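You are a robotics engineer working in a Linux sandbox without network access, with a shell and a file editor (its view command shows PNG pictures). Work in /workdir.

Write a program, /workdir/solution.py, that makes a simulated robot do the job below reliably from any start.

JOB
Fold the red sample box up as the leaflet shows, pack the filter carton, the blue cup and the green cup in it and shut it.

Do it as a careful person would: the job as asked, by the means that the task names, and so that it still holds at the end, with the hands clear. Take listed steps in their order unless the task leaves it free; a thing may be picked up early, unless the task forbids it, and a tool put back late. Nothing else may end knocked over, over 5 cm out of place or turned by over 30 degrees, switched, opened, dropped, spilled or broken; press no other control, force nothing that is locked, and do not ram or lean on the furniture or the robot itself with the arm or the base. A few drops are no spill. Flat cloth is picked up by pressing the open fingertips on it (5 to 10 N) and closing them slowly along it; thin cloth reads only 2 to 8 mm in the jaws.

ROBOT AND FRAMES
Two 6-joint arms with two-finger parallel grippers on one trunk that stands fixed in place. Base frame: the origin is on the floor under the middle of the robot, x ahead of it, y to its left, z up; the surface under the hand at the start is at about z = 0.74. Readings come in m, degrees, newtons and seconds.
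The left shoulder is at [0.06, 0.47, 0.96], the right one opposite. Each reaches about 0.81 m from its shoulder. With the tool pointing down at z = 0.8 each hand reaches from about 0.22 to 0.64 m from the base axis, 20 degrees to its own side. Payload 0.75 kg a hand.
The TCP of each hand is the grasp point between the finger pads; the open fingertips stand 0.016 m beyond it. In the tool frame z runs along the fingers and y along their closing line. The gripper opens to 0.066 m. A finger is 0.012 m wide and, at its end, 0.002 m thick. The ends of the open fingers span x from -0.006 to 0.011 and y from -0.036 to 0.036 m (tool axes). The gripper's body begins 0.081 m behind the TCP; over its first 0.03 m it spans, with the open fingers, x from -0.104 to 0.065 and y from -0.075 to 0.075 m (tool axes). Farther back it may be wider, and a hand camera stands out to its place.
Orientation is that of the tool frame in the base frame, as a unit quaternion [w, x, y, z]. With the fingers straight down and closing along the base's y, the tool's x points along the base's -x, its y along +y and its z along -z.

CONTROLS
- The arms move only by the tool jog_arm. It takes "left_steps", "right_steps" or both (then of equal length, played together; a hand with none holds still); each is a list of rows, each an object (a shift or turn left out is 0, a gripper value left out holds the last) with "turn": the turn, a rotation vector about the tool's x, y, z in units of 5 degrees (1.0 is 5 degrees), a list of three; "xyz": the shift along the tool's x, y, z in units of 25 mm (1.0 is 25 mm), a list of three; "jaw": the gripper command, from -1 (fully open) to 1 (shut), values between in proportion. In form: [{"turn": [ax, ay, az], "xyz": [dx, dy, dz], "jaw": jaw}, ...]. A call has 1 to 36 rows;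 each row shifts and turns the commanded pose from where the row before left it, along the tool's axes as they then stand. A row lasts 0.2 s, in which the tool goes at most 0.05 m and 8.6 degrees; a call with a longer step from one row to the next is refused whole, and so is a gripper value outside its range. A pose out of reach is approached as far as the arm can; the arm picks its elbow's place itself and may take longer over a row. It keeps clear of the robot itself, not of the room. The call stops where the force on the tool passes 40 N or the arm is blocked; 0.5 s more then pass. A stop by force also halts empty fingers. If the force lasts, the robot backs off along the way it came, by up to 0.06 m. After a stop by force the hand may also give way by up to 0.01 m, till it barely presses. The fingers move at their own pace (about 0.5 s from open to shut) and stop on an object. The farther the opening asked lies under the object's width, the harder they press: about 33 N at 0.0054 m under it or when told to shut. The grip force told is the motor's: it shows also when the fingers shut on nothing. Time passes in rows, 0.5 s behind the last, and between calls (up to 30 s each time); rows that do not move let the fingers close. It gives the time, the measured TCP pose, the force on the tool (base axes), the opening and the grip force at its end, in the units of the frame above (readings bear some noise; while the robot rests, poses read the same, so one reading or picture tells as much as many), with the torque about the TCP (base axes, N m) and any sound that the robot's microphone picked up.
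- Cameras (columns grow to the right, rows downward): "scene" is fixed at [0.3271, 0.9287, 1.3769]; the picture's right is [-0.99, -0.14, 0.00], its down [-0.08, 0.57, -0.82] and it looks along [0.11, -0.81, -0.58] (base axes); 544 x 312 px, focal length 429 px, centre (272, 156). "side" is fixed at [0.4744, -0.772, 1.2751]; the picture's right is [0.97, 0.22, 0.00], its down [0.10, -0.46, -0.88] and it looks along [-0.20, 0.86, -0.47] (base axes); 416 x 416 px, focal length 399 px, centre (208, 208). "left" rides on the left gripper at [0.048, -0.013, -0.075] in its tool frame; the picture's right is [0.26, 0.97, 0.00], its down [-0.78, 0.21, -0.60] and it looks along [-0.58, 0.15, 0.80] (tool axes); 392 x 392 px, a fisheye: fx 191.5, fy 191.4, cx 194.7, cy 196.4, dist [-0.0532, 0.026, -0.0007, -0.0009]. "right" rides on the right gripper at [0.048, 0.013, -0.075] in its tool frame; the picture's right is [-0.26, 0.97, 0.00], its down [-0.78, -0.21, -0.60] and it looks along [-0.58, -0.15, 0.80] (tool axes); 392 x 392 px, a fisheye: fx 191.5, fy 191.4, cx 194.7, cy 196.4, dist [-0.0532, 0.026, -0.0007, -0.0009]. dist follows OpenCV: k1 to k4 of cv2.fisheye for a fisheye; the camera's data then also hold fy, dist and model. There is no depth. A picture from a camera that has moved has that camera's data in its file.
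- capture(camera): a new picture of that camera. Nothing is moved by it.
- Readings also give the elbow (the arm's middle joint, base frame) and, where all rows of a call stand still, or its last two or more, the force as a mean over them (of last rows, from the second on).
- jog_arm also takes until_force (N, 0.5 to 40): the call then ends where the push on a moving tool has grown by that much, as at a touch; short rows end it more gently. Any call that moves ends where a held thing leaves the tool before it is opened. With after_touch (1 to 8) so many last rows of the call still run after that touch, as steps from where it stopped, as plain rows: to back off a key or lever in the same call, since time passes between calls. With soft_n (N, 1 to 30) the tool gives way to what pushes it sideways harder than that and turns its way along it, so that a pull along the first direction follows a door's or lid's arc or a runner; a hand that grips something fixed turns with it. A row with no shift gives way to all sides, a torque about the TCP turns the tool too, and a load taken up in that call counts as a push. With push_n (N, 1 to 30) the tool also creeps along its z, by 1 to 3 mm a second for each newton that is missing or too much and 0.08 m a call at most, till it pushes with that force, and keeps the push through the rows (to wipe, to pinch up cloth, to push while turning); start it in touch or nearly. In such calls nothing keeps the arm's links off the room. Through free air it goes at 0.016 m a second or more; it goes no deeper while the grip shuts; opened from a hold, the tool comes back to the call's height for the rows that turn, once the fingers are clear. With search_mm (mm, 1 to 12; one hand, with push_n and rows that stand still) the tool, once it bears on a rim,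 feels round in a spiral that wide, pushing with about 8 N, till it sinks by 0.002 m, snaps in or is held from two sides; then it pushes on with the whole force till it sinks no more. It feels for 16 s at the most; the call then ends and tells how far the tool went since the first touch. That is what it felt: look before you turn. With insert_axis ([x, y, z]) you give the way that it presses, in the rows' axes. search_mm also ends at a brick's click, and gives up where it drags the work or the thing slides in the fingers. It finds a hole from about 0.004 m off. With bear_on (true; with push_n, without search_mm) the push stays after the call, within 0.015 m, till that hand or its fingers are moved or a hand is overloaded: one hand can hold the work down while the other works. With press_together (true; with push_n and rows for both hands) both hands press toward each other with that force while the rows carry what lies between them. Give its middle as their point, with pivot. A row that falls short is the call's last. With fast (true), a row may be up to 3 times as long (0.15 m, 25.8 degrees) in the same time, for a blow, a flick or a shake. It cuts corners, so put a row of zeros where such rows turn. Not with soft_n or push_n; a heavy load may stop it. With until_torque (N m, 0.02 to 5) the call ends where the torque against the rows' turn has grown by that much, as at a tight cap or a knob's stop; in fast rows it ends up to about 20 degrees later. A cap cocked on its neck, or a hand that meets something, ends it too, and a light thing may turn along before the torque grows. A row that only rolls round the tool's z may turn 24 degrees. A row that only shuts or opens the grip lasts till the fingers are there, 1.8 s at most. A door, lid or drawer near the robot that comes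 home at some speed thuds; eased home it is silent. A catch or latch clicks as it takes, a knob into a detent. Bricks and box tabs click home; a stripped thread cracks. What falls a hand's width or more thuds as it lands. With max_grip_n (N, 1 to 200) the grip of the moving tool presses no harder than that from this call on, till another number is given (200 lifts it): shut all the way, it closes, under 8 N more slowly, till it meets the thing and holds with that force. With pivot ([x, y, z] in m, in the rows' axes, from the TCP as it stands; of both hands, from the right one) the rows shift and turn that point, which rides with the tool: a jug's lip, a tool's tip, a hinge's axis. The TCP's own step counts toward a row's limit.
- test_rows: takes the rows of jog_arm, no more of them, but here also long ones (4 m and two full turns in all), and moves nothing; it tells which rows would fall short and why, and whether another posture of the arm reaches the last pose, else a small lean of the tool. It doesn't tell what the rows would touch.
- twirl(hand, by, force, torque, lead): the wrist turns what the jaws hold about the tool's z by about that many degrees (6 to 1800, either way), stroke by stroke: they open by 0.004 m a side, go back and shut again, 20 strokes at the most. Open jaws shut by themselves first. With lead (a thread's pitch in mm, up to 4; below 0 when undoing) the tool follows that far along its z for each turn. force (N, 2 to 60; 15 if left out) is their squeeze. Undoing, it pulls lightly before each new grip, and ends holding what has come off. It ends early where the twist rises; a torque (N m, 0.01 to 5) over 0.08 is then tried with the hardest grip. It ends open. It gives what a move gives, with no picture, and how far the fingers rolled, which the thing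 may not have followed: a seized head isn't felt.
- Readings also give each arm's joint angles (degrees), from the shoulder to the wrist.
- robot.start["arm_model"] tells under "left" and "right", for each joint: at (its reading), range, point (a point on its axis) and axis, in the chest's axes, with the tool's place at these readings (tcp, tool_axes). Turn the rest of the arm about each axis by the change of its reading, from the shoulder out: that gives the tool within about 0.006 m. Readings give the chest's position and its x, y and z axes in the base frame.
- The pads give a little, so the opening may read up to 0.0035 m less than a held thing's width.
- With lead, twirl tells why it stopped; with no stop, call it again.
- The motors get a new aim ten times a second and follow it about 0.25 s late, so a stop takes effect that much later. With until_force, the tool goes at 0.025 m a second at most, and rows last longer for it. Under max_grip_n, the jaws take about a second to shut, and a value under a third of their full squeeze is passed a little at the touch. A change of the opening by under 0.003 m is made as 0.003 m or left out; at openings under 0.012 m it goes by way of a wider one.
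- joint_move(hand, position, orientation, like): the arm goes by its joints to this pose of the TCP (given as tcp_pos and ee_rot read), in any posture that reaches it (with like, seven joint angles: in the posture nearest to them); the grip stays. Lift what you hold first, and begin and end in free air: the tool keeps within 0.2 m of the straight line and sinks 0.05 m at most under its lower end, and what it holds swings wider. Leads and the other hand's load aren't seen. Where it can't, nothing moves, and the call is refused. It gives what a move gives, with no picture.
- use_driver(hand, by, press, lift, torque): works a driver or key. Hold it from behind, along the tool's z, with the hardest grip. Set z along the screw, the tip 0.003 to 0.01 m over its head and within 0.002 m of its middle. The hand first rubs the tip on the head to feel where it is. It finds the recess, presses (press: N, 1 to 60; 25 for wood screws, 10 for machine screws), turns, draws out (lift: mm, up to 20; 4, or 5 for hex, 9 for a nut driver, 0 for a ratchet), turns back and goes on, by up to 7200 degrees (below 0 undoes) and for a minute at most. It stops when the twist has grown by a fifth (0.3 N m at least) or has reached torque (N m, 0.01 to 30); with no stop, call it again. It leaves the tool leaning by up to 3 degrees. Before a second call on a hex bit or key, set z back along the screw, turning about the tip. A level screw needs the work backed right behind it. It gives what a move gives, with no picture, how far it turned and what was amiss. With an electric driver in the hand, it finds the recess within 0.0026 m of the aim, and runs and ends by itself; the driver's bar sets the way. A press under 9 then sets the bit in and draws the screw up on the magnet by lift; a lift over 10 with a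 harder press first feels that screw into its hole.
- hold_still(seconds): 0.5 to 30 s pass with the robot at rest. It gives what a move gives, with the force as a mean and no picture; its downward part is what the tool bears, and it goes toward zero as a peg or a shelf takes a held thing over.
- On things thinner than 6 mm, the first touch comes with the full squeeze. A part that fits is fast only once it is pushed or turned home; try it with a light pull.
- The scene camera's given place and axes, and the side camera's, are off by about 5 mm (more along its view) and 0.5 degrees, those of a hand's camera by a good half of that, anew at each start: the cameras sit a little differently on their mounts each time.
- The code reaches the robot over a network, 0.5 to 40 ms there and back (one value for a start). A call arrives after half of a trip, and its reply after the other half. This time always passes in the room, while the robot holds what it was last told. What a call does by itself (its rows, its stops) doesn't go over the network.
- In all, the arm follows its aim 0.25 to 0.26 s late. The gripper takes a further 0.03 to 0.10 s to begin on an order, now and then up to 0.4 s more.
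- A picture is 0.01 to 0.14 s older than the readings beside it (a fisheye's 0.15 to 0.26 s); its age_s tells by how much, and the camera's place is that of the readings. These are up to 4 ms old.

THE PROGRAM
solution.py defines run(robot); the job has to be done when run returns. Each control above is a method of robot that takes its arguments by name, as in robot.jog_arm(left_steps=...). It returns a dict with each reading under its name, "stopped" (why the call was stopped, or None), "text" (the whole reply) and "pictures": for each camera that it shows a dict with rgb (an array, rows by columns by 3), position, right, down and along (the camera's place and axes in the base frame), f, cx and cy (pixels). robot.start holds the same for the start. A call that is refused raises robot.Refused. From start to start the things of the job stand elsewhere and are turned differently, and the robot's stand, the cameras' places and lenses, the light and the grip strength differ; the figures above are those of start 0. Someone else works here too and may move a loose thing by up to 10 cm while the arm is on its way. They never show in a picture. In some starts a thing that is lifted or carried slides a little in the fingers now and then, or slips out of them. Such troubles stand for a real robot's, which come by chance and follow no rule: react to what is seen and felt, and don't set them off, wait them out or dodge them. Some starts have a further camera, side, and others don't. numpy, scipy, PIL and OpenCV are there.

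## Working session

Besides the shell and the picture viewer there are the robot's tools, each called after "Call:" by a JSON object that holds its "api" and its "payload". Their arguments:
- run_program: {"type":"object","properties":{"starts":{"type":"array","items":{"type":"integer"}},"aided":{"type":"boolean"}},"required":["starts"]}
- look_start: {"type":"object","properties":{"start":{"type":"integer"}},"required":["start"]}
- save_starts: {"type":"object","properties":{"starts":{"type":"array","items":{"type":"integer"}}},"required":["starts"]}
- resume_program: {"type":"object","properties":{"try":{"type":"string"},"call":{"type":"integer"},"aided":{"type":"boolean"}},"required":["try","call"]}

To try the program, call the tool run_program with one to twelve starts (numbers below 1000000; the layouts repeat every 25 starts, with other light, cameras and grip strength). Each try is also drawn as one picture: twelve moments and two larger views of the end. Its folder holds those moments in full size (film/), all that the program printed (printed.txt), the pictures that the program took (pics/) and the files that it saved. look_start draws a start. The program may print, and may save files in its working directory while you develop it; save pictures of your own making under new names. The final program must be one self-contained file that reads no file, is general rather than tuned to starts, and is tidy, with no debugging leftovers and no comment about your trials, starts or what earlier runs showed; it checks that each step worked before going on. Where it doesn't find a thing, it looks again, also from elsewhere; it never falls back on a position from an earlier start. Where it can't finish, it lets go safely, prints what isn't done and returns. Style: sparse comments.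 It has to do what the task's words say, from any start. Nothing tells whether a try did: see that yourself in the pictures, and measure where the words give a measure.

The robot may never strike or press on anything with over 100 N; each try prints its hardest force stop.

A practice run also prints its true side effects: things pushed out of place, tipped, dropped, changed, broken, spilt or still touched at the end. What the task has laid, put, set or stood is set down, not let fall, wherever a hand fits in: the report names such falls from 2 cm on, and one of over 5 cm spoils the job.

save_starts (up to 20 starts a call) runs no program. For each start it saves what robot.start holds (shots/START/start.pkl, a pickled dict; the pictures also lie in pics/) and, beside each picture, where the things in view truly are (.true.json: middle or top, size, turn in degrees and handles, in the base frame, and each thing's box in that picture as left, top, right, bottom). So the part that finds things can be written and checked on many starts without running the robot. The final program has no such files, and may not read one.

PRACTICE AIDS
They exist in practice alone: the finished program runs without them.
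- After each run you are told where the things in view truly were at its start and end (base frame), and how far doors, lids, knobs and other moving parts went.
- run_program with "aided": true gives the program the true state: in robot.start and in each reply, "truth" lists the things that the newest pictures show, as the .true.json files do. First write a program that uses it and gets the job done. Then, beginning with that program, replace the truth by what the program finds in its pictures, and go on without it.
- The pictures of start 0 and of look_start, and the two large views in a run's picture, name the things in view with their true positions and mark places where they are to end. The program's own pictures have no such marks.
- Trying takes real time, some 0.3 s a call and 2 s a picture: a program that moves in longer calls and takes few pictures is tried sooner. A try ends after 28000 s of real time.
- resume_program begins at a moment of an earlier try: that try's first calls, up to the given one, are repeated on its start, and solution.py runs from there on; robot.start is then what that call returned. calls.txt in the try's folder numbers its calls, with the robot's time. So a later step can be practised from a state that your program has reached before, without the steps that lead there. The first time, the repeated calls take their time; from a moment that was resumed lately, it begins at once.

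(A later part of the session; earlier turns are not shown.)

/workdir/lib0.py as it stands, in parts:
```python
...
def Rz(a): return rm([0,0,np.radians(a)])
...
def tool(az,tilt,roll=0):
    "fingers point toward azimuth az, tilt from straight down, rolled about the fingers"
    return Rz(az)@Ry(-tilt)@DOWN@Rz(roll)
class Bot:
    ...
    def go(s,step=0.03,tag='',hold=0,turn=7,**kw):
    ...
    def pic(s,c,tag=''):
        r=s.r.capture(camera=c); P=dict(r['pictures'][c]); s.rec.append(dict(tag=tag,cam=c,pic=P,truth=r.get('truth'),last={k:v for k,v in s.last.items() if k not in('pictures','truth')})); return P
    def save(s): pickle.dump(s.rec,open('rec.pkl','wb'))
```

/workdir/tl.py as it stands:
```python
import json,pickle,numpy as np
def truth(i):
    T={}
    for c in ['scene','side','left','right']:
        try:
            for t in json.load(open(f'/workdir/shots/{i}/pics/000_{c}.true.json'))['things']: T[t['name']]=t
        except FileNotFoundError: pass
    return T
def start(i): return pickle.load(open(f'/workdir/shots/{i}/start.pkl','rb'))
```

```bash
cd /workdir; d=$(ls -d runs/* | tail -1); echo $d; ls $d $d/pics | tr '\n' ' '; cat $d/log.txt
```

```text
runs/003_start2
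runs/003_start2: calls.txt film film.png log.txt pics printed.txt rec.pkl solution.py  runs/003_start2/pics: 000_left.json 000_left.png 000_right.json 000_right.png 000_scene.json 000_scene.png 000_side.json 000_side.png 003_left.json 003_left.png 005_left.json 005_left.png 008_left.json 008_left.png 010_left.json 010_left.png 013_left.json 013_left.png 015_left.json 015_left.png 018_left.json 018_left.png 020_left.json 020_left.png 023_left.json 023_left.png 025_left.json 025_left.png 027_left.json 027_left.png 030_left.json 030_left.png 032_left.json 032_left.png 035_left.json 035_left.png 037_left.json 037_left.png 041_right.json 041_right.png 043_right.json 043_right.png 046_right.json 046_right.png 048_right.json 048_right.png 051_right.json 051_right.png 053_right.json 053_right.png 056_right.json 056_right.png 058_right.json 058_right.png 061_right.json 061_right.png 063_right.json 063_right.png 065_right.json 065_right.png 068_right.json 068_right.png 070_right.json 070_right.png 073_right.json 073_right.png 075_right.json 075_right.png park right t 1.6 p [0.3307, -0.3577, 1.0009] err [0.7, 2.3, 0.9] [-0.3, 0.5, 0.2] F [8.6, 3.4, 2.9] w 0.0659
pose left t 3.9 p [0.3581, 0.0519, 0.9531] err [-1.9, 1.9, 3.1] [0.3, -0.0, 0.4] F [-10.2, 13.4, -1.9] w 0.0659
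pose left t 4.8 p [0.3582, 0.0517, 0.9532] err [-1.8, 1.7, 3.2] [0.1, -0.1, 0.4] F [-8.7, 12.6, -0.3] w 0.0659
pose left t 6.1 p [0.4212, 0.0494, 0.908] err [1.2, -0.6, 8.0] [-0.4, -0.4, 0.1] F [0.6, -0.7, 4.0] w 0.0659
pose left t 8.4 p [0.4201, 0.0498, 0.9029] err [0.1, -0.2, 2.9] [-0.1, -0.1, -0.1] F [-8.3, 10.7, -0.2] w 0.0659
pose left t 12.2 p [0.4203, 0.0493, 0.9025] err [0.3, -0.7, 2.5] [-0.3, -0.0, 0.2] F [-2.2, 2.6, 1.9] w 0.0659
pose left t 14.5 p [0.4181, 0.0986, 0.8427] err [-1.9, -1.4, -7.3] [0.5, 0.6, -0.4] F [10.1, -9.4, -4.9] w 0.0659
pose left t 17.8 p [0.4476, 0.0985, 0.8518] err [-2.4, -1.5, 1.8] [-0.2, 0.2, -0.4] F [-9.5, 8.1, 1.8] w 0.0659
pose left t 21.1 p [0.4501, 0.0987, 0.8523] err [0.1, -1.3, 2.3] [-0.6, 0.0, 0.4] F [-3.8, 3.3, 1.4] w 0.0659
pose left t 24.4 p [0.4496, 0.0992, 0.8517] err [-0.4, -0.8, 1.7] [-0.1, 0.3, 0.2] F [-3.1, 1.7, 0.9] w 0.0659
pose left t 26.0 p [0.4487, -0.001, 0.82] err [-1.3, -1.0, 0.0] [0.1, 0.2, -0.0] F [-7.6, 6.4, 5.8] w 0.0659
pose left t 29.3 p [0.4493, -0.0018, 0.8208] err [-0.7, -1.8, 0.8] [-0.2, 0.2, -0.3] F [-1.7, 0.0, 1.2] w 0.0659
pose left t 31.4 p [0.3503, 0.1465, 0.8461] err [0.3, -3.5, -3.9] [-0.3, 0.6, -0.0] F [7.8, -7.8, -5.5] w 0.0659
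pose left t 33.1 p [0.4791, 0.1499, 0.9023] err [-0.9, -0.1, 2.3] [-0.2, 0.1, 0.1] F [-14.5, 11.1, -1.5] w 0.0659
pose left t 36.5 p [0.3998, 0.0997, 0.8717] err [-0.2, -0.3, -8.3] [0.7, 0.9, -0.1] F [13.4, -14.2, -1.8] w 0.0659
pose left t 38.0 p [0.495, 0.0034, 0.8841] err [-5.0, 3.4, 4.1] [-0.3, 1.2, -0.1] F [-5.5, 7.3, 0.6] w 0.0659
time 16.81
park left t 41.6 p [0.3274, 0.3634, 1.003] err [-2.6, 3.4, 3.0] [-0.3, 1.0, 0.3] F [9.3, -2.6, 1.5] w 0.0659
pose right t 44.5 p [0.3597, -0.0529, 0.9513] err [-0.3, -2.9, 1.3] [-0.4, -0.3, -0.2] F [-9.9, -15.2, -3.8] w 0.0659
pose right t 45.4 p [0.3598, -0.0529, 0.9514] err [-0.2, -2.9, 1.4] [-0.4, -0.3, -0.2] F [-10.2, -14.4, -3.6] w 0.0659
pose right t 46.7 p [0.4224, -0.0506, 0.9059] err [2.4, -0.6, 5.9] [-0.3, -0.8, -0.0] F [1.5, 1.8, 5.4] w 0.0659
pose right t 49.1 p [0.4211, -0.0494, 0.9027] err [1.1, 0.6, 2.7] [-0.0, -0.5, 0.5] F [-0.1, 1.6, 2.8] w 0.0659
pose right t 52.8 p [0.4207, -0.0506, 0.901] err [0.7, -0.6, 1.0] [-0.4, -0.3, 0.1] F [-7.0, -9.6, -0.8] w 0.0659
pose right t 55.1 p [0.4203, -0.1015, 0.8425] err [0.3, -1.5, -7.5] [-1.3, 0.5, 0.4] F [10.8, 10.1, -5.0] w 0.0659
pose right t 58.4 p [0.4483, -0.1011, 0.8514] err [-1.7, -1.1, 1.4] [-0.2, 0.0, 0.2] F [-9.1, -8.2, 1.1] w 0.0659
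pose right t 61.8 p [0.4494, -0.1003, 0.8521] err [-0.6, -0.3, 2.1] [-0.1, -0.2, 0.5] F [-3.1, -2.2, 4.2] w 0.0659
pose right t 65.1 p [0.4504, -0.1009, 0.8519] err [0.4, -0.9, 1.9] [-0.3, -0.3, 0.1] F [-1.3, -1.1, 3.4] w 0.0659
pose right t 66.6 p [0.4488, -0.0009, 0.8202] err [-1.2, -0.9, 0.2] [-0.7, -0.4, 0.5] F [-5.7, -5.5, 4.9] w 0.0659
pose right t 70.0 p [0.4504, -0.0001, 0.8218] err [0.4, -0.1, 1.8] [-0.2, -0.6, 0.6] F [-4.7, -3.1, 3.5] w 0.0659
pose right t 72.2 p [0.3528, -0.1512, 0.8447] err [2.8, -1.2, -5.3] [-0.5, 0.0, 0.0] F [8.8, 8.6, -6.6] w 0.0659
pose right t 73.9 p [0.4803, -0.1493, 0.9018] err [0.3, 0.7, 1.8] [-0.0, -0.2, 0.2] F [-14.4, -10.6, -2.3] w 0.0659
pose right t 77.2 p [0.4012, -0.1003, 0.8716] err [1.2, -0.3, -8.4] [-1.1, 0.5, 0.3] F [10.5, 11.0, -2.9] w 0.0659
pose right t 78.8 p [0.4986, -0.0066, 0.8805] err [-1.4, -6.6, 0.5] [-0.3, 0.8, -0.1] F [-4.6, -6.6, 1.2] w 0.0659
time 34.5188
```

```bash
cd /workdir; cat >> tl.py <<'EOF'
import cv2,glob,os
def lastrun(k=1): return sorted(glob.glob('/workdir/runs/*'))[-k]
def rec(d=None): return pickle.load(open((d or lastrun())+'/rec.pkl','rb'))
def sheet(ims,cols,out,size=None,labels=None):
    if size: 
        o=[]
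        for i in ims:
            f=min(size[0]/i.shape[1],size[1]/i.shape[0]); j=cv2.resize(i,None,fx=f,fy=f,interpolation=cv2.INTER_CUBIC if f>1 else cv2.INTER_AREA)
            c=np.zeros((size[1],size[0],3),np.uint8); c[:j.shape[0],:j.shape[1]]=j[:size[1],:size[0]]; o.append(c)
        ims=o
    ims=[np.ascontiguousarray(i) for i in ims]
    if labels:
        for i,l in zip(ims,labels): cv2.putText(i,str(l),(3,14),0,0.5,(255,255,0),1,cv2.LINE_AA)
    while len(ims)%cols: ims.append(np.zeros_like(ims[0]))
    cv2.imwrite(out,np.vstack([np.hstack(ims[i:i+cols]) for i in range(0,len(ims),cols)])[:,:,::-1])
def proj(P,X):
    X=np.asarray(X,float); Rc=np.array([P['right'],P['down'],P['along']]); c=(X-np.array(P['position']))@Rc.T
    if P.get('model')=='fisheye':
        r=np.hypot(c[...,0],c[...,1])+1e-12; th=np.arctan2(r,c[...,2]); k=P['dist']; d=th*(1+k[0]*th**2+k[1]*th**4+k[2]*th**6+k[3]*th**8)
        return np.stack([P['cx']+P['f']*d*c[...,0]/r,P['cy']+P['fy']*d*c[...,1]/r],-1)
    return np.stack([P['cx']+P['f']*c[...,0]/c[...,2],P['cy']+P['f']*c[...,1]/c[...,2]],-1)
EOF
python3 -c "
from tl import *
R=[r for r in rec() if 'pic' in r]
print(R[0]['pic'].keys())
sheet([r['pic']['rgb'] for r in R[1:13]],4,'v/a.png',labels=range(1,13))
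"
```

```text
dict_keys(['position', 'right', 'down', 'along', 'f', 'cx', 'cy', 'fy', 'dist', 'model', 'age_s', 'rgb'])
```

View /workdir/v/a.png

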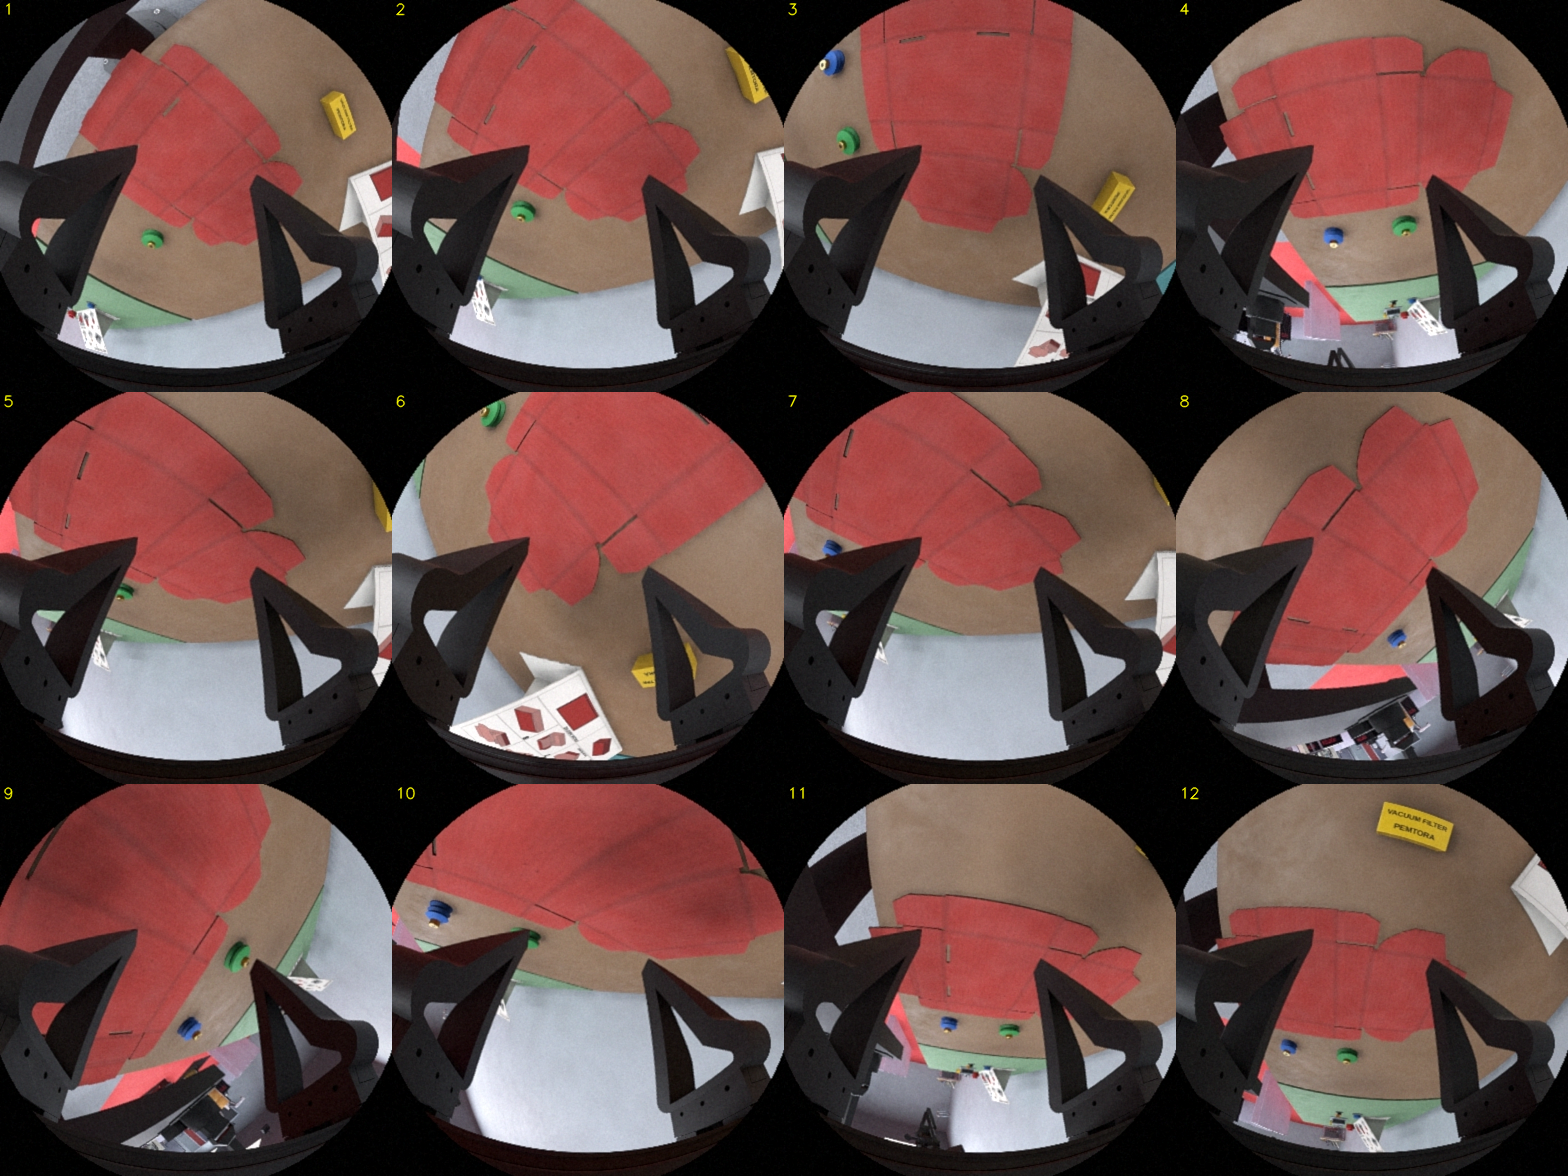

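```bash
cd /workdir; cat > t1.py <<'EOF'
from tl import *
def frame(T):
    b=T['red sample box']; a=np.radians(b['yaw']+90)
    if 'red sample box lid flap' in T and 'red sample box front wall' in T:
        d=np.array(T['red sample box lid flap']['pivot'])-np.array(T['red sample box front wall']['pivot']); a=np.arctan2(d[1],d[0])
    return np.array(b['centre'][:2]),a
S=3
xs=np.arange(-200,300,1/S); ys=np.arange(170,-170,-1/S)
gx,gy=np.meshgrid(xs,ys)
def rect(P,c,a,z=0.7426):
    X=np.stack([c[0]+(gx*np.cos(a)-gy*np.sin(a))/1000,c[1]+(gx*np.sin(a)+gy*np.cos(a))/1000,gx*0+z],-1)
    u=proj(P,X).astype(np.float32)
    return cv2.remap(P['rgb'],u[...,0],u[...,1],cv2.INTER_CUBIC)
if __name__=='__main__':
    c,a=frame(truth(2))
    R=[r for r in rec('runs/003_start2') if 'pic' in r]
    ims=[rect(R[k]['pic'],c,a) for k in (1,2,4,16,17,19)]
    for im in ims:
        for x in (-169.2,-119.3,-113.3,-64,64,113,231,271.7): cv2.line(im,(int((x+200)*S),0),(int((x+200)*S),2000),(0,255,255),1)
        for y in (-141.2,-91.2,91.2,141.2): cv2.line(im,(0,int((170-y)*S)),(3000,int((170-y)*S)),(0,255,255),1)
    sheet(ims,2,'v/a.png',size=(750,510))
EOF
python3 t1.py
```

```text
(no output)
```

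View /workdir/v/a.png

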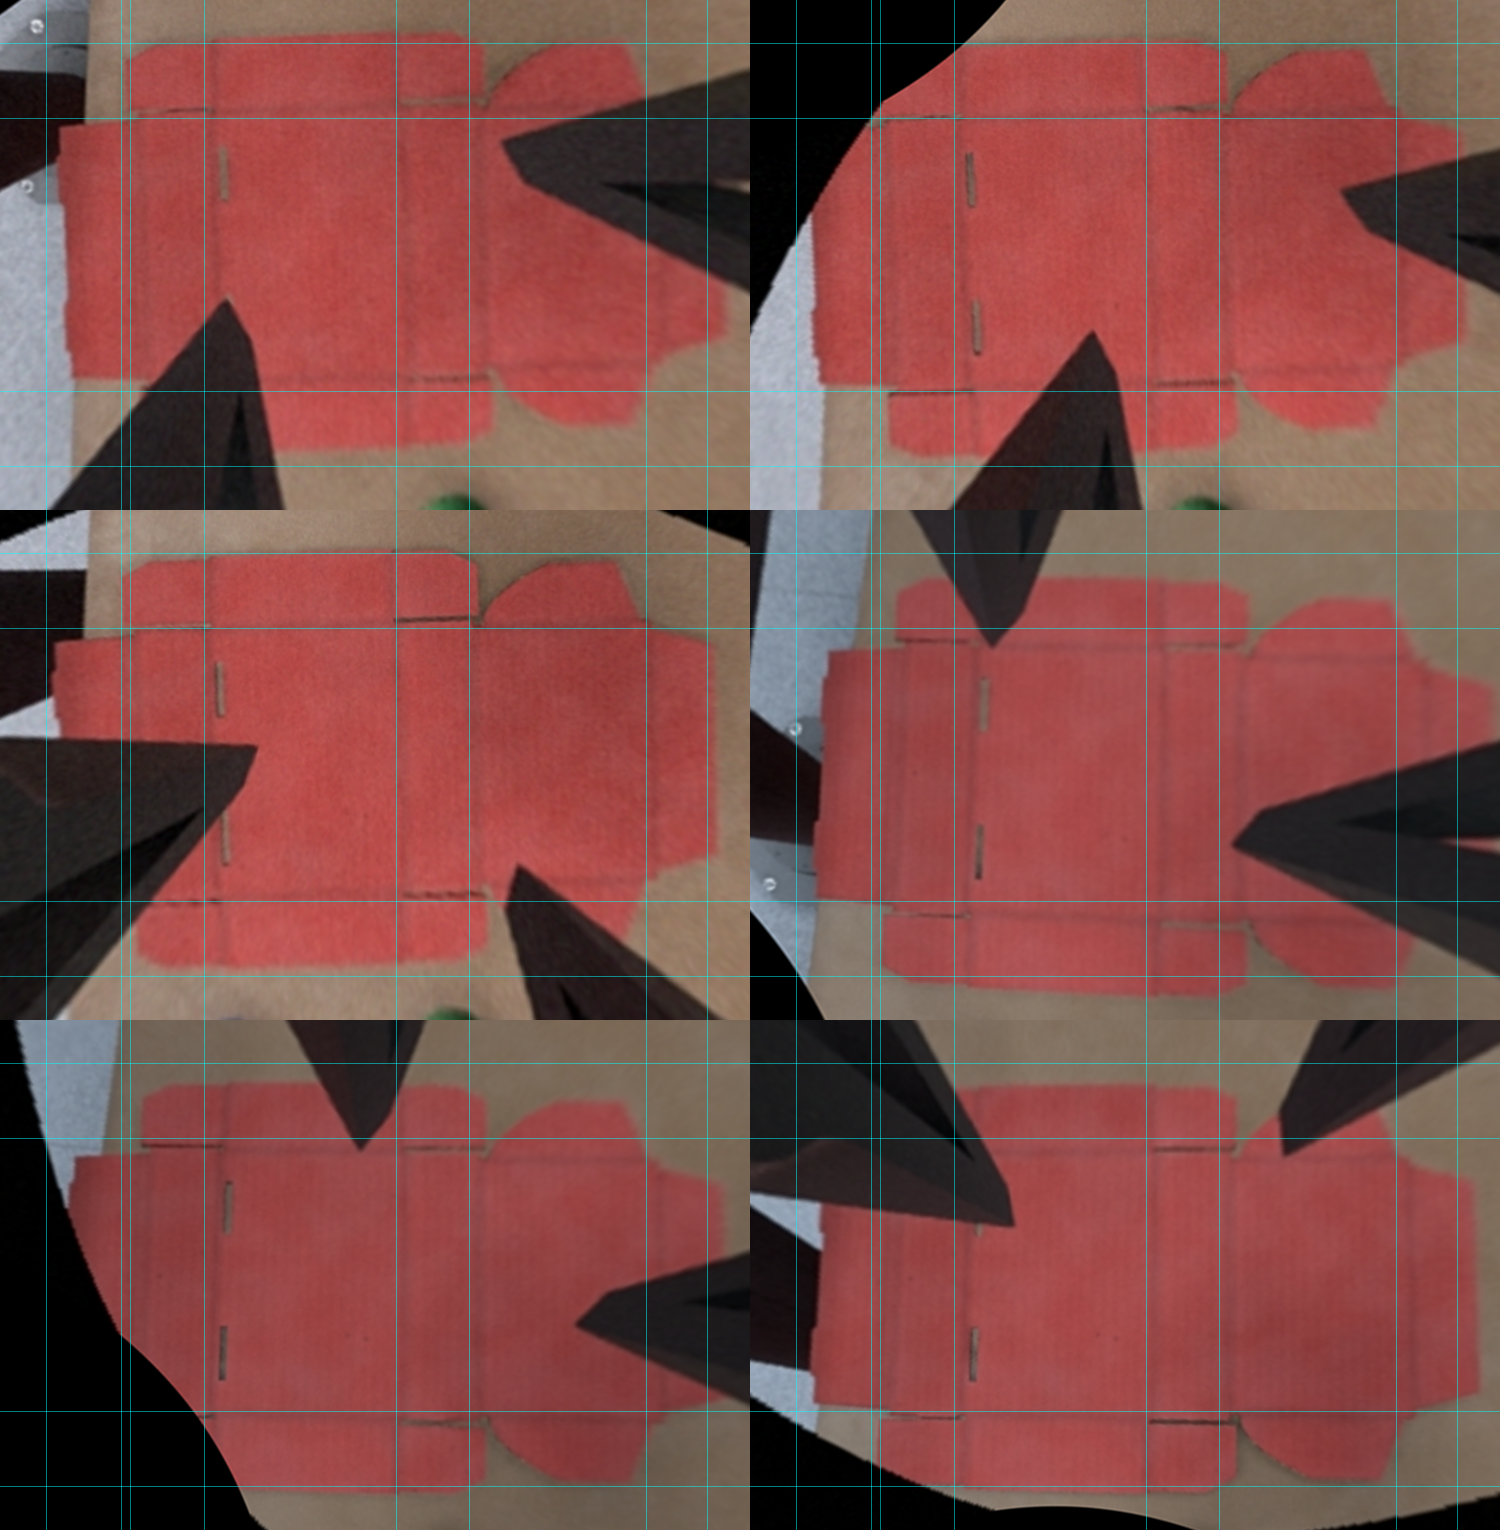

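```bash
cd /workdir; cat > t2.py <<'EOF'
from t1 import *
from scipy.spatial.transform import Rotation as Rot
from scipy.ndimage import map_coordinates
half=[(-165.5,0),(-165.5,32),(-169.2,33),(-169.2,65),(-165.5,66),(-165.5,86),(-119.3,86),(-119,93),(-119,130),(-100,139.5),(-61,139.5),(-61,141.2),(61,141.2),(61,139.5),(105,139.5),(115.5,131),(115.5,92.5),(117,87),(126,102),(143,116),(165,123.3),(210,123.3),(221,87),(231,87),(231,83),(271.7,72),(271.7,0)]
poly=np.array(half+[(x,-y) for x,y in half[::-1][1:-1]])/1000
def samples(poly,ds=0.004):
    P=[];N=[]
    for a,b in zip(poly,np.roll(poly,-1,0)):
        L=np.linalg.norm(b-a)
        if L<0.008: continue
        n=max(1,int(L/ds)); d=(b-a)/L
        for t in (np.arange(n)+.5)/n: P.append(a+(b-a)*t); N.append([-d[1],d[0]])
    return np.array(P),np.array(N)
SP,SN=samples(poly)
def red(im):
    f=im.astype(np.float32); return (f[...,0]-f[...,1])/(f[...,0]+f[...,1]+30)
def moved(P,x):
    Q=dict(P); R=Rot.from_rotvec(x[3:]).as_matrix()
    for k in('right','down','along'): Q[k]=R@np.array(P[k])
    Q['position']=np.array(P['position'])+x[:3]; return Q
def fit(P,c,a):
    R2=np.array([[np.cos(a),-np.sin(a)],[np.sin(a),np.cos(a)]])
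    X=np.c_[SP@R2.T+c,np.full(len(SP),0.7426)]; N=np.c_[SN@R2.T,np.zeros(len(SP))]
    # outline includes the lower edge where the cut faces the camera
    F=cv2.GaussianBlur(red(P['rgb']),(0,0),0.7); V=P['rgb'].max(2).astype(np.float32)
    x=np.zeros(6)
    for rng in (22,14,8,5,3,3):
        Q=moved(P,x); Xs=X.copy(); Xs[((Q['position']-X)*N).sum(1)>0,2]=0.7426
        u=proj(Q,Xs); t=proj(Q,Xs+np.c_[-N[:,1],N[:,0],N[:,2]]*1e-3)-u; n=np.c_[t[:,1],-t[:,0]]; n/=np.linalg.norm(n,axis=1)[:,None]
        n*=np.sign(((proj(Q,Xs+N*1e-3)-u)*n).sum(1))[:,None]
        s=np.arange(-rng,rng+.01,.25); U=u[:,None]+n[:,None]*s[None,:,None]
        f=map_coordinates(F,[U[...,1],U[...,0]],order=1); g=f[:,:-8]-f[:,8:]; k=g.argmax(1); d=s[4:-4][k]; e=u+n*d[:,None]
        vo=map_coordinates(V,[(e+n*3)[:,1],(e+n*3)[:,0]],order=1)
        ok=(g.max(1)>0.08)&(vo>70)&(np.hypot(*(e-196).T)<195)
        for it in range(4):
            res=lambda x:((proj(moved(P,x),Xs)-e)*n).sum(1)[ok]
            r=res(x); J=np.array([(res(x+np.eye(6)[i]*1e-5)-r)/1e-5 for i in range(6)]).T
            w=1/(1+(r/(rng/5))**2); x=x-np.linalg.solve(J.T@(J*w[:,None]),J.T@(w*r))
    return x,np.median(np.abs(r)),ok.sum()
if __name__=='__main__':
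    c,a=frame(truth(2)); R=[r for r in rec('runs/003_start2') if 'pic' in r]; acc=0;W=0
    for i,r in enumerate(R):
        x,m,n=fit(r['pic'],c,a); h=r['cam']
        tcp=np.array(r['last'][h+'_tcp_pos']); pc=np.array(r['pic']['position'])
        dt=x[:3]+Rot.from_rotvec(x[3:]).apply(tcp-pc)-(tcp-pc)
        print(i,h[0],'tcp err',(dt*1000).round(1),'rot',np.degrees(x[3:]).round(1),round(m,2),n,np.round(r['last'][h+'_joint angles']).astype(int).tolist())
        if m<0.6:
            Q=moved(r['pic'],x); im=rect(Q,c,a).astype(np.float32); w=(cv2.erode(im.max(2),np.ones((25,25)))>70)*1.0
            X=np.stack([c[0]+(gx*np.cos(a)-gy*np.sin(a))/1000,c[1]+(gx*np.sin(a)+gy*np.cos(a))/1000,gx*0+.7426],-1)
            w=w/np.linalg.norm(X-Q['position'],axis=2)**6
            acc=acc+im*w[...,None]; W=W+w
    im=(acc/(W[...,None]+1e-9)).clip(0,255).astype(np.uint8)
    for p in poly*1000: cv2.circle(im,(int((p[0]+200)*S),int((170-p[1])*S)),2,(0,255,255),-1)
    cv2.imwrite('v/a.png',im[:,:,::-1])
EOF
python3 t2.py
```

```text
0 l tcp err [-1.2  3.   0.3] rot [-1.9  1.  -2.6] 0.26 258 [55, 34, 0, 61, 0, 86, 0]
1 l tcp err [-1.1  2.5 -0.1] rot [-1.9  0.9 -2.6] 0.29 260 [55, 34, 0, 61, 0, 86, 0]
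2 l tcp err [-1.5  2.1  0.6] rot [-1.5  0.3 -2.3] 0.39 235 [49, 36, 0, 66, 1, 67, -6]
3 l tcp err [-3.7 -1.3  2.5] rot [-1.2  0.1 -2.3] 0.29 204 [49, 36, 0, 66, 1, 67, 44]
4 l tcp err [-0.9  2.   0.1] rot [-1.4  0.3 -2.3] 0.27 270 [49, 36, 0, 66, 1, 67, -56]
5 l tcp err [-0.2 -1.  -0.3] rot [-0.2 -0.7 -1.8] 0.26 189 [44, 26, 0, 102, 14, 24, -23]
6 l tcp err [-1.9 -1.3  2.9] rot [-0.5 -0.8 -1.4] 0.4 167 [41, 28, 0, 97, 16, 27, 63]
7 l tcp err [-2.1 -0.4  0.7] rot [-0.4 -0.8 -1.3] 0.25 182 [41, 28, 0, 97, 16, 26, -26]
8 l tcp err [-0.9 -0.   0.9] rot [-0.3 -1.  -1.2] 0.26 258 [41, 28, 0, 97, 16, 27, -116]
9 l tcp err [-0.9  1.   1.1] rot [ 0.2 -1.7 -1.1] 0.26 160 [49, 40, 0, 89, 35, 7, -129]
10 l tcp err [-0.4 -2.3  1. ] rot [ 0.3 -1.5 -0.4] 0.26 159 [49, 40, 0, 89, 38, 8, -42]
11 l tcp err [ 1.4 -3.9 -0.5] rot [-1.4 -0.8 -1.7] 0.26 248 [41, 19, 0, 110, 24, 40, -66]
12 l tcp err [-1.9 -0.2 -2.6] rot [-2.   0.6 -2.4] 0.27 231 [37, 38, 0, 63, 0, 79, -53]
13 l tcp err [-0.9  0.2 -0.3] rot [-2.1  0.6 -2.2] 0.26 174 [47, 36, 0, 74, 0, 72, 47]
14 l tcp err [-5.4  0.   2.4] rot [-0.6  1.5 -2. ] 0.54 169 [52, 66, 0, 15, -14, 87, 51]
15 r tcp err [ 0.8 -4.2  2.7] rot [2.9 3.1 2.4] 0.31 270 [54, 34, 0, 62, 0, 85, 0]
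16 r tcp err [ 0.5 -5.   2.3] rot [3.1 3.  2.4] 0.46 269 [54, 34, 0, 61, 0, 85, 0]
17 r tcp err [-0.8 -6.4  1.9] rot [3.  2.  1.8] 0.49 219 [49, 36, 0, 66, 0, 68, -6]
18 r tcp err [-2.7 -4.   3.2] rot [2.4 1.6 1.7] 0.25 193 [49, 36, 0, 66, 1, 67, 43]
19 r tcp err [-0.5 -6.6  1.4] rot [3.2 2.1 1.4] 0.42 234 [49, 36, 0, 66, 1, 67, -56]
20 r tcp err [ 4.5 -7.6  2.8] rot [1.4 0.3 0. ] 0.28 185 [44, 26, 0, 102, 13, 24, -23]
21 r tcp err [ 4.1 -6.2  4.1] rot [ 0.9  0.2 -0. ] 0.52 177 [41, 28, 0, 97, 15, 27, 64]
22 r tcp err [ 2.7 -8.4  2.9] rot [ 1.7  0.1 -0.4] 0.26 165 [41, 28, 0, 97, 16, 27, -27]
23 r tcp err [ 2.7 -8.8  2.1] rot [ 1.8  0.5 -0.8] 0.27 266 [41, 28, 0, 97, 15, 27, -116]
24 r tcp err [  5.9 -10.6   1.3] rot [-0.1 -0.1 -1.4] 0.27 145 [49, 40, 0, 90, 33, 7, -128]
25 r tcp err [  6.9 -10.8   1.8] rot [ 0.5 -0.6 -1.6] 0.28 147 [49, 40, 0, 90, 36, 7, -41]
26 r tcp err [ 5.5 -2.7  4.2] rot [ 2.9  0.5 -0.2] 0.26 245 [41, 19, 0, 110, 23, 40, -66]
27 r tcp err [-1.2 -3.6 -1.2] rot [3.9 2.3 2. ] 0.47 232 [37, 38, 0, 62, 0, 79, -53]
28 r tcp err [ 0.1 -3.1  1.4] rot [2.9 2.4 1.5] 0.26 190 [48, 36, 0, 73, 0, 72, 47]
29 r tcp err [-1.2 -0.6  3.8] rot [1.4 2.6 2.4] 0.51 165 [51, 67, 0, 14, -15, 87, 50]
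```

View /workdir/v/a.png

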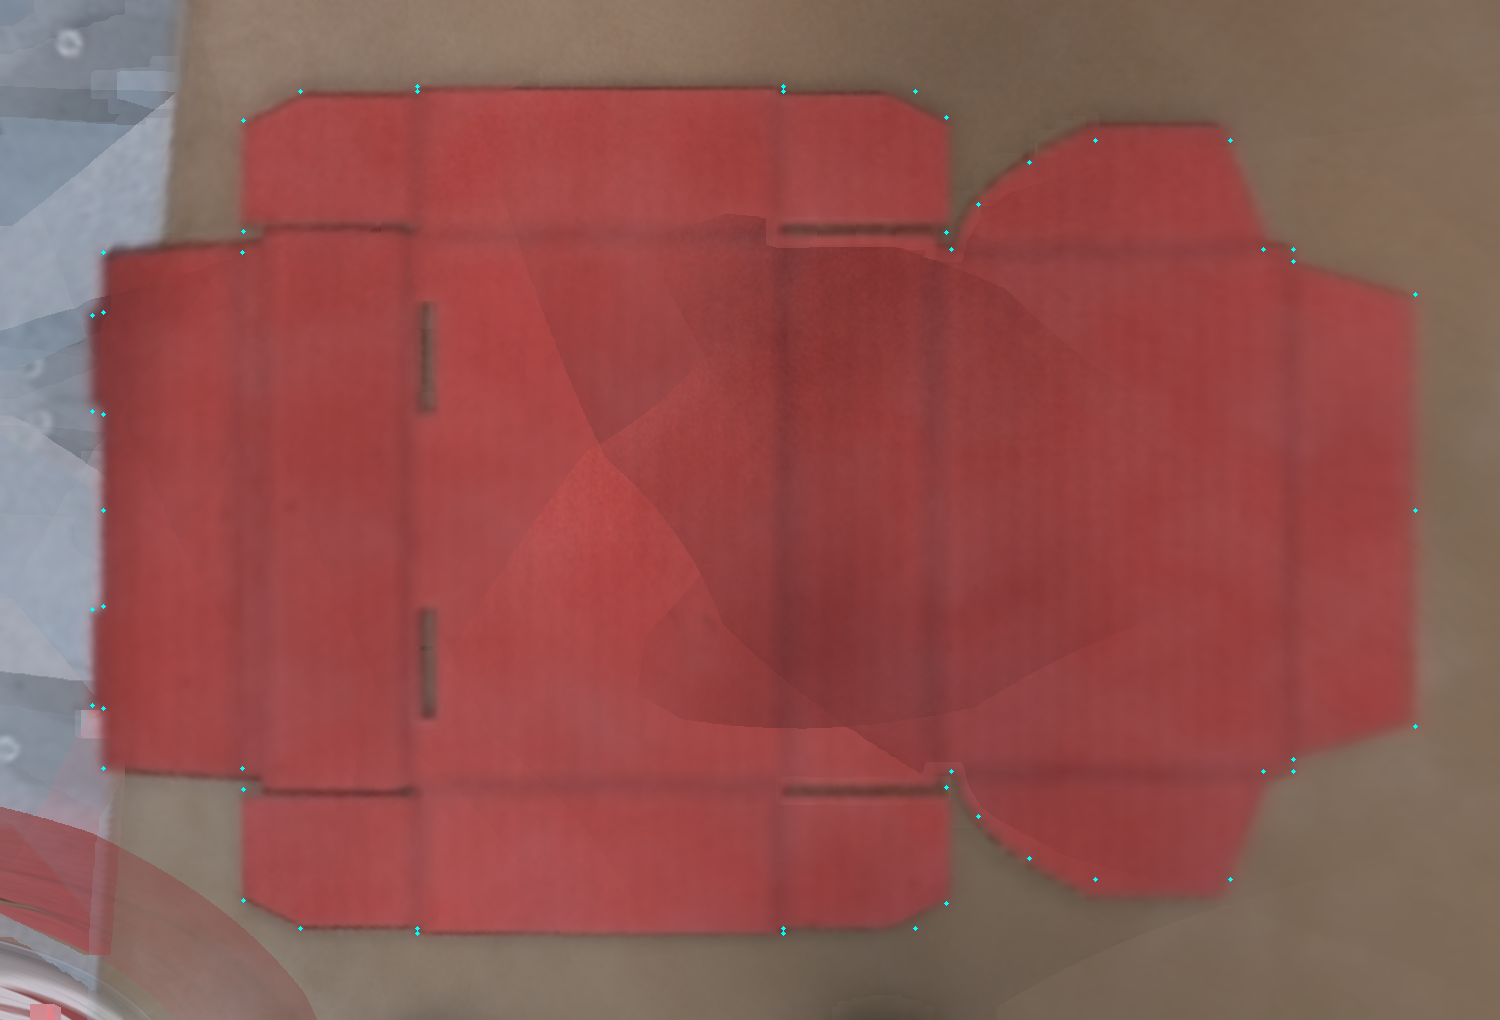

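```bash
cd /workdir
cat > e2.py <<'EOF'
def run(robot):
    b=Bot(robot)
    P=robot.start['pictures']['side']; c=np.array(P['position']); al=np.array(P['along']); dn=np.array(P['down']); rt=np.array(P['right'])
    p=c+al*0.36+dn*0.10
    R0=np.c_[-rt,np.cross(dn,-rt),dn]
    b.go(right=(np.array([0.4,-0.4,1.0]),tool(0,0)))
    for roll in (0,90):
        for jaw in (-1,1):
            b.go(right=(p,R0@Rz(roll),jaw),hold=4)
            b.pic('side'); b.pic('right')
    b.go(right=(p,R0@Rz(45),1),hold=4); b.pic('side'); b.pic('right')
    b.save()
EOF
cat lib0.py e2.py > solution.py
```

```text
(no output)
```

Call:
{"api": "run_program", "payload": {"starts": [0]}}

```text
start 0: the program ran to its end; ended at 16 s after 16 calls; force stops 0; side effects: none; picture: runs/004_start0/film.png
truly, at the start (base frame, m): red sample box middle [0.307, 0.032, 0.741], turned -91.0 degrees; filter carton middle [0.534, 0.264, 0.755], turned 71.0 degrees; red sample box inside top [0.309, 0.032, 0.743], turned -91.0 degrees; blue cup middle [0.424, -0.156, 0.756], turned 70.0 degrees; green cup middle [0.298, -0.23, 0.754], turned -121.0 degrees; red sample box left back ear middle [0.398, 0.146, 0.741], turned to 0.0 degrees (shut 90.0, open 0.0); red sample box left lid wing middle [0.485, 0.133, 0.741], turned to 0.0 degrees (shut 90.0, open 0.0); red sample box left side middle [0.31, 0.148, 0.741], turned to 0.0 degrees (shut 90.0, open 0.0); red sample box back wall middle [0.396, 0.03, 0.741], turned to -0.0 degrees (shut 90.0, open 0.0); red sample box lid middle [0.48, 0.028, 0.741], turned to -0.0 degrees (shut 90.0, open 0.0); red sample box left front ear middle [0.22, 0.15, 0.741], turned to -0.0 degrees (shut 90.0, open 0.0); red sample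 box right side middle [0.305, -0.084, 0.741], turned to 0.0 degrees (shut 90.0, open 0.0); red sample box right front ear middle [0.215, -0.082, 0.741], turned to -0.0 degrees (shut 90.0, open 0.0); red sample box lid flap middle [0.559, 0.027, 0.741], turned to 0.0 degrees (shut 90.0, open 0.0); red sample box right back ear middle [0.393, -0.086, 0.741], turned to 0.0 degrees (shut 90.0, open 0.0); red sample box front wall middle [0.219, 0.034, 0.741], turned to -0.0 degrees (shut 90.0, open 0.0)
truly, at the end (base frame, m): red sample box middle [0.307, 0.032, 0.741], turned -91.0 degrees; filter carton middle [0.534, 0.264, 0.755], turned 71.0 degrees; red sample box inside top [0.309, 0.032, 0.743], turned -91.0 degrees; blue cup middle [0.424, -0.156, 0.756], turned 70.0 degrees; green cup middle [0.298, -0.23, 0.754], turned -121.0 degrees; red sample box left back ear middle [0.398, 0.146, 0.741], turned to 0.0 degrees (shut 90.0, open 0.0); red sample box left lid wing middle [0.485, 0.133, 0.741], turned to 0.0 degrees (shut 90.0, open 0.0); red sample box left side middle [0.31, 0.148, 0.741], turned to 0.0 degrees (shut 90.0, open 0.0); red sample box back wall middle [0.396, 0.03, 0.741], turned to -0.0 degrees (shut 90.0, open 0.0); red sample box lid middle [0.48, 0.028, 0.741], turned to -0.0 degrees (shut 90.0, open 0.0); red sample box left front ear middle [0.22, 0.15, 0.741], turned to -0.0 degrees (shut 90.0, open 0.0); red sample box lid flap middle [0.559, 0.027, 0.741], turned to 0.0 degrees (shut 90.0, open 0.0); red sample box front wall middle [0.219, 0.034, 0.741], turned to -0.0 degrees (shut 90.0, open 0.0); red sample box wall top middle [0.191, 0.035, 0.741], turned to -0.0 degrees (shut 90.0, open 0.0); red sample box right lid wing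 middle [0.48, -0.077, 0.741], turned to 0.0 degrees (shut 90.0, open 0.0); red sample box right back ear middle [0.393, -0.086, 0.741], turned to 0.0 degrees (shut 90.0, open 0.0)
truly, parts that move: red sample box left back ear turns from 90 (shut) to 0 (open) degrees: 0 at the start, 0 to 0 on the way, 0 at the end; red sample box left lid wing turns from 90 (shut) to 0 (open) degrees: 0 at the start, 0 to 0 on the way, 0 at the end; red sample box left side turns from 90 (shut) to 0 (open) degrees: 0 at the start, 0 to 0 on the way, 0 at the end; red sample box back wall turns from 90 (shut) to 0 (open) degrees: -0 at the start, -0 to -0 on the way, -0 at the end; red sample box lid turns from 90 (shut) to 0 (open) degrees: -0 at the start, -0 to -0 on the way, -0 at the end; red sample box left front ear turns from 90 (shut) to 0 (open) degrees: -0 at the start, -0 to -0 on the way, -0 at the end; red sample box right side turns from 90 (shut) to 0 (open) degrees: 0 at the start, 0 to 0 on the way, 0 at the end; red sample box right front ear turns from 90 (shut) to 0 (open) degrees: -0 at the start, -0 to -0 on the way, -0 at the end
```

```bash
cd /workdir; d=$(ls -d runs/* | tail -1); cat $d/log.txt; python3 -c "
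from tl import *
from scipy.spatial.transform import Rotation as Rot
R=[r for r in rec() if 'pic' in r and r['cam']=='side']
ims=[]
for k,r in enumerate(R[:4]):
    P=r['pic']; q=r['last']['right_ee_rot']; M=Rot.from_quat(q[1:]+q[:1]).as_matrix(); p=np.array(r['last']['right_tcp_pos'])
    S=3; a=np.arange(-125,125,1/S); z=np.arange(-190,40,1/S); A,Z=np.meshgrid(a,z)
    X=p+(A[...,None]*M[:,0 if k<2 else 1]+Z[...,None]*M[:,2])/1000
    u=proj(P,X).astype(np.float32); im=cv2.remap(P['rgb'],u[...,0],u[...,1],cv2.INTER_CUBIC); im=(255*(im/255.)**0.6).astype(np.uint8)
    for t in range(-120,121,20):
        for s in range(-180,40,20): cv2.circle(im,(int((t+125)*S),int((s+190)*S)),3 if t==0 and s==0 else 1,(0,255,255),-1)
    ims.append(im)
sheet(ims,2,'v/a.png')
"
```

```text
 right t 2.9 p [0.3975, -0.3996, 1.0017] err [-2.5, 0.4, 1.7] [0.7, 0.1, -0.1] F [-2.7, -1.2, 3.1] w 0.066
 right t 5.3 p [0.4135, -0.5041, 1.0141] err [-0.436, 3.268, -4.264] [1.1, 0.7, -0.0] F [9.1, 2.3, 2.6] w 0.066
 right t 7.2 p [0.4135, -0.5049, 1.0142] err [-0.436, 2.468, -4.164] [0.9, 0.6, 0.0] F [9.5, 2.4, 1.8] w 0.0
 right t 11.2 p [0.4134, -0.5058, 1.0132] err [-0.536, 1.568, -5.164] [0.9, 0.5, -0.0] F [4.2, -0.1, -0.4] w 0.066
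 right t 13.2 p [0.4133, -0.5057, 1.0131] err [-0.636, 1.668, -5.264] [1.0, 0.6, 0.1] F [5.0, 0.7, -0.3] w 0.0
 right t 15.9 p [0.4129, -0.5059, 1.0133] err [-1.036, 1.468, -5.064] [0.9, 0.5, -0.2] F [3.6, 0.6, -0.7] w 0.0
```

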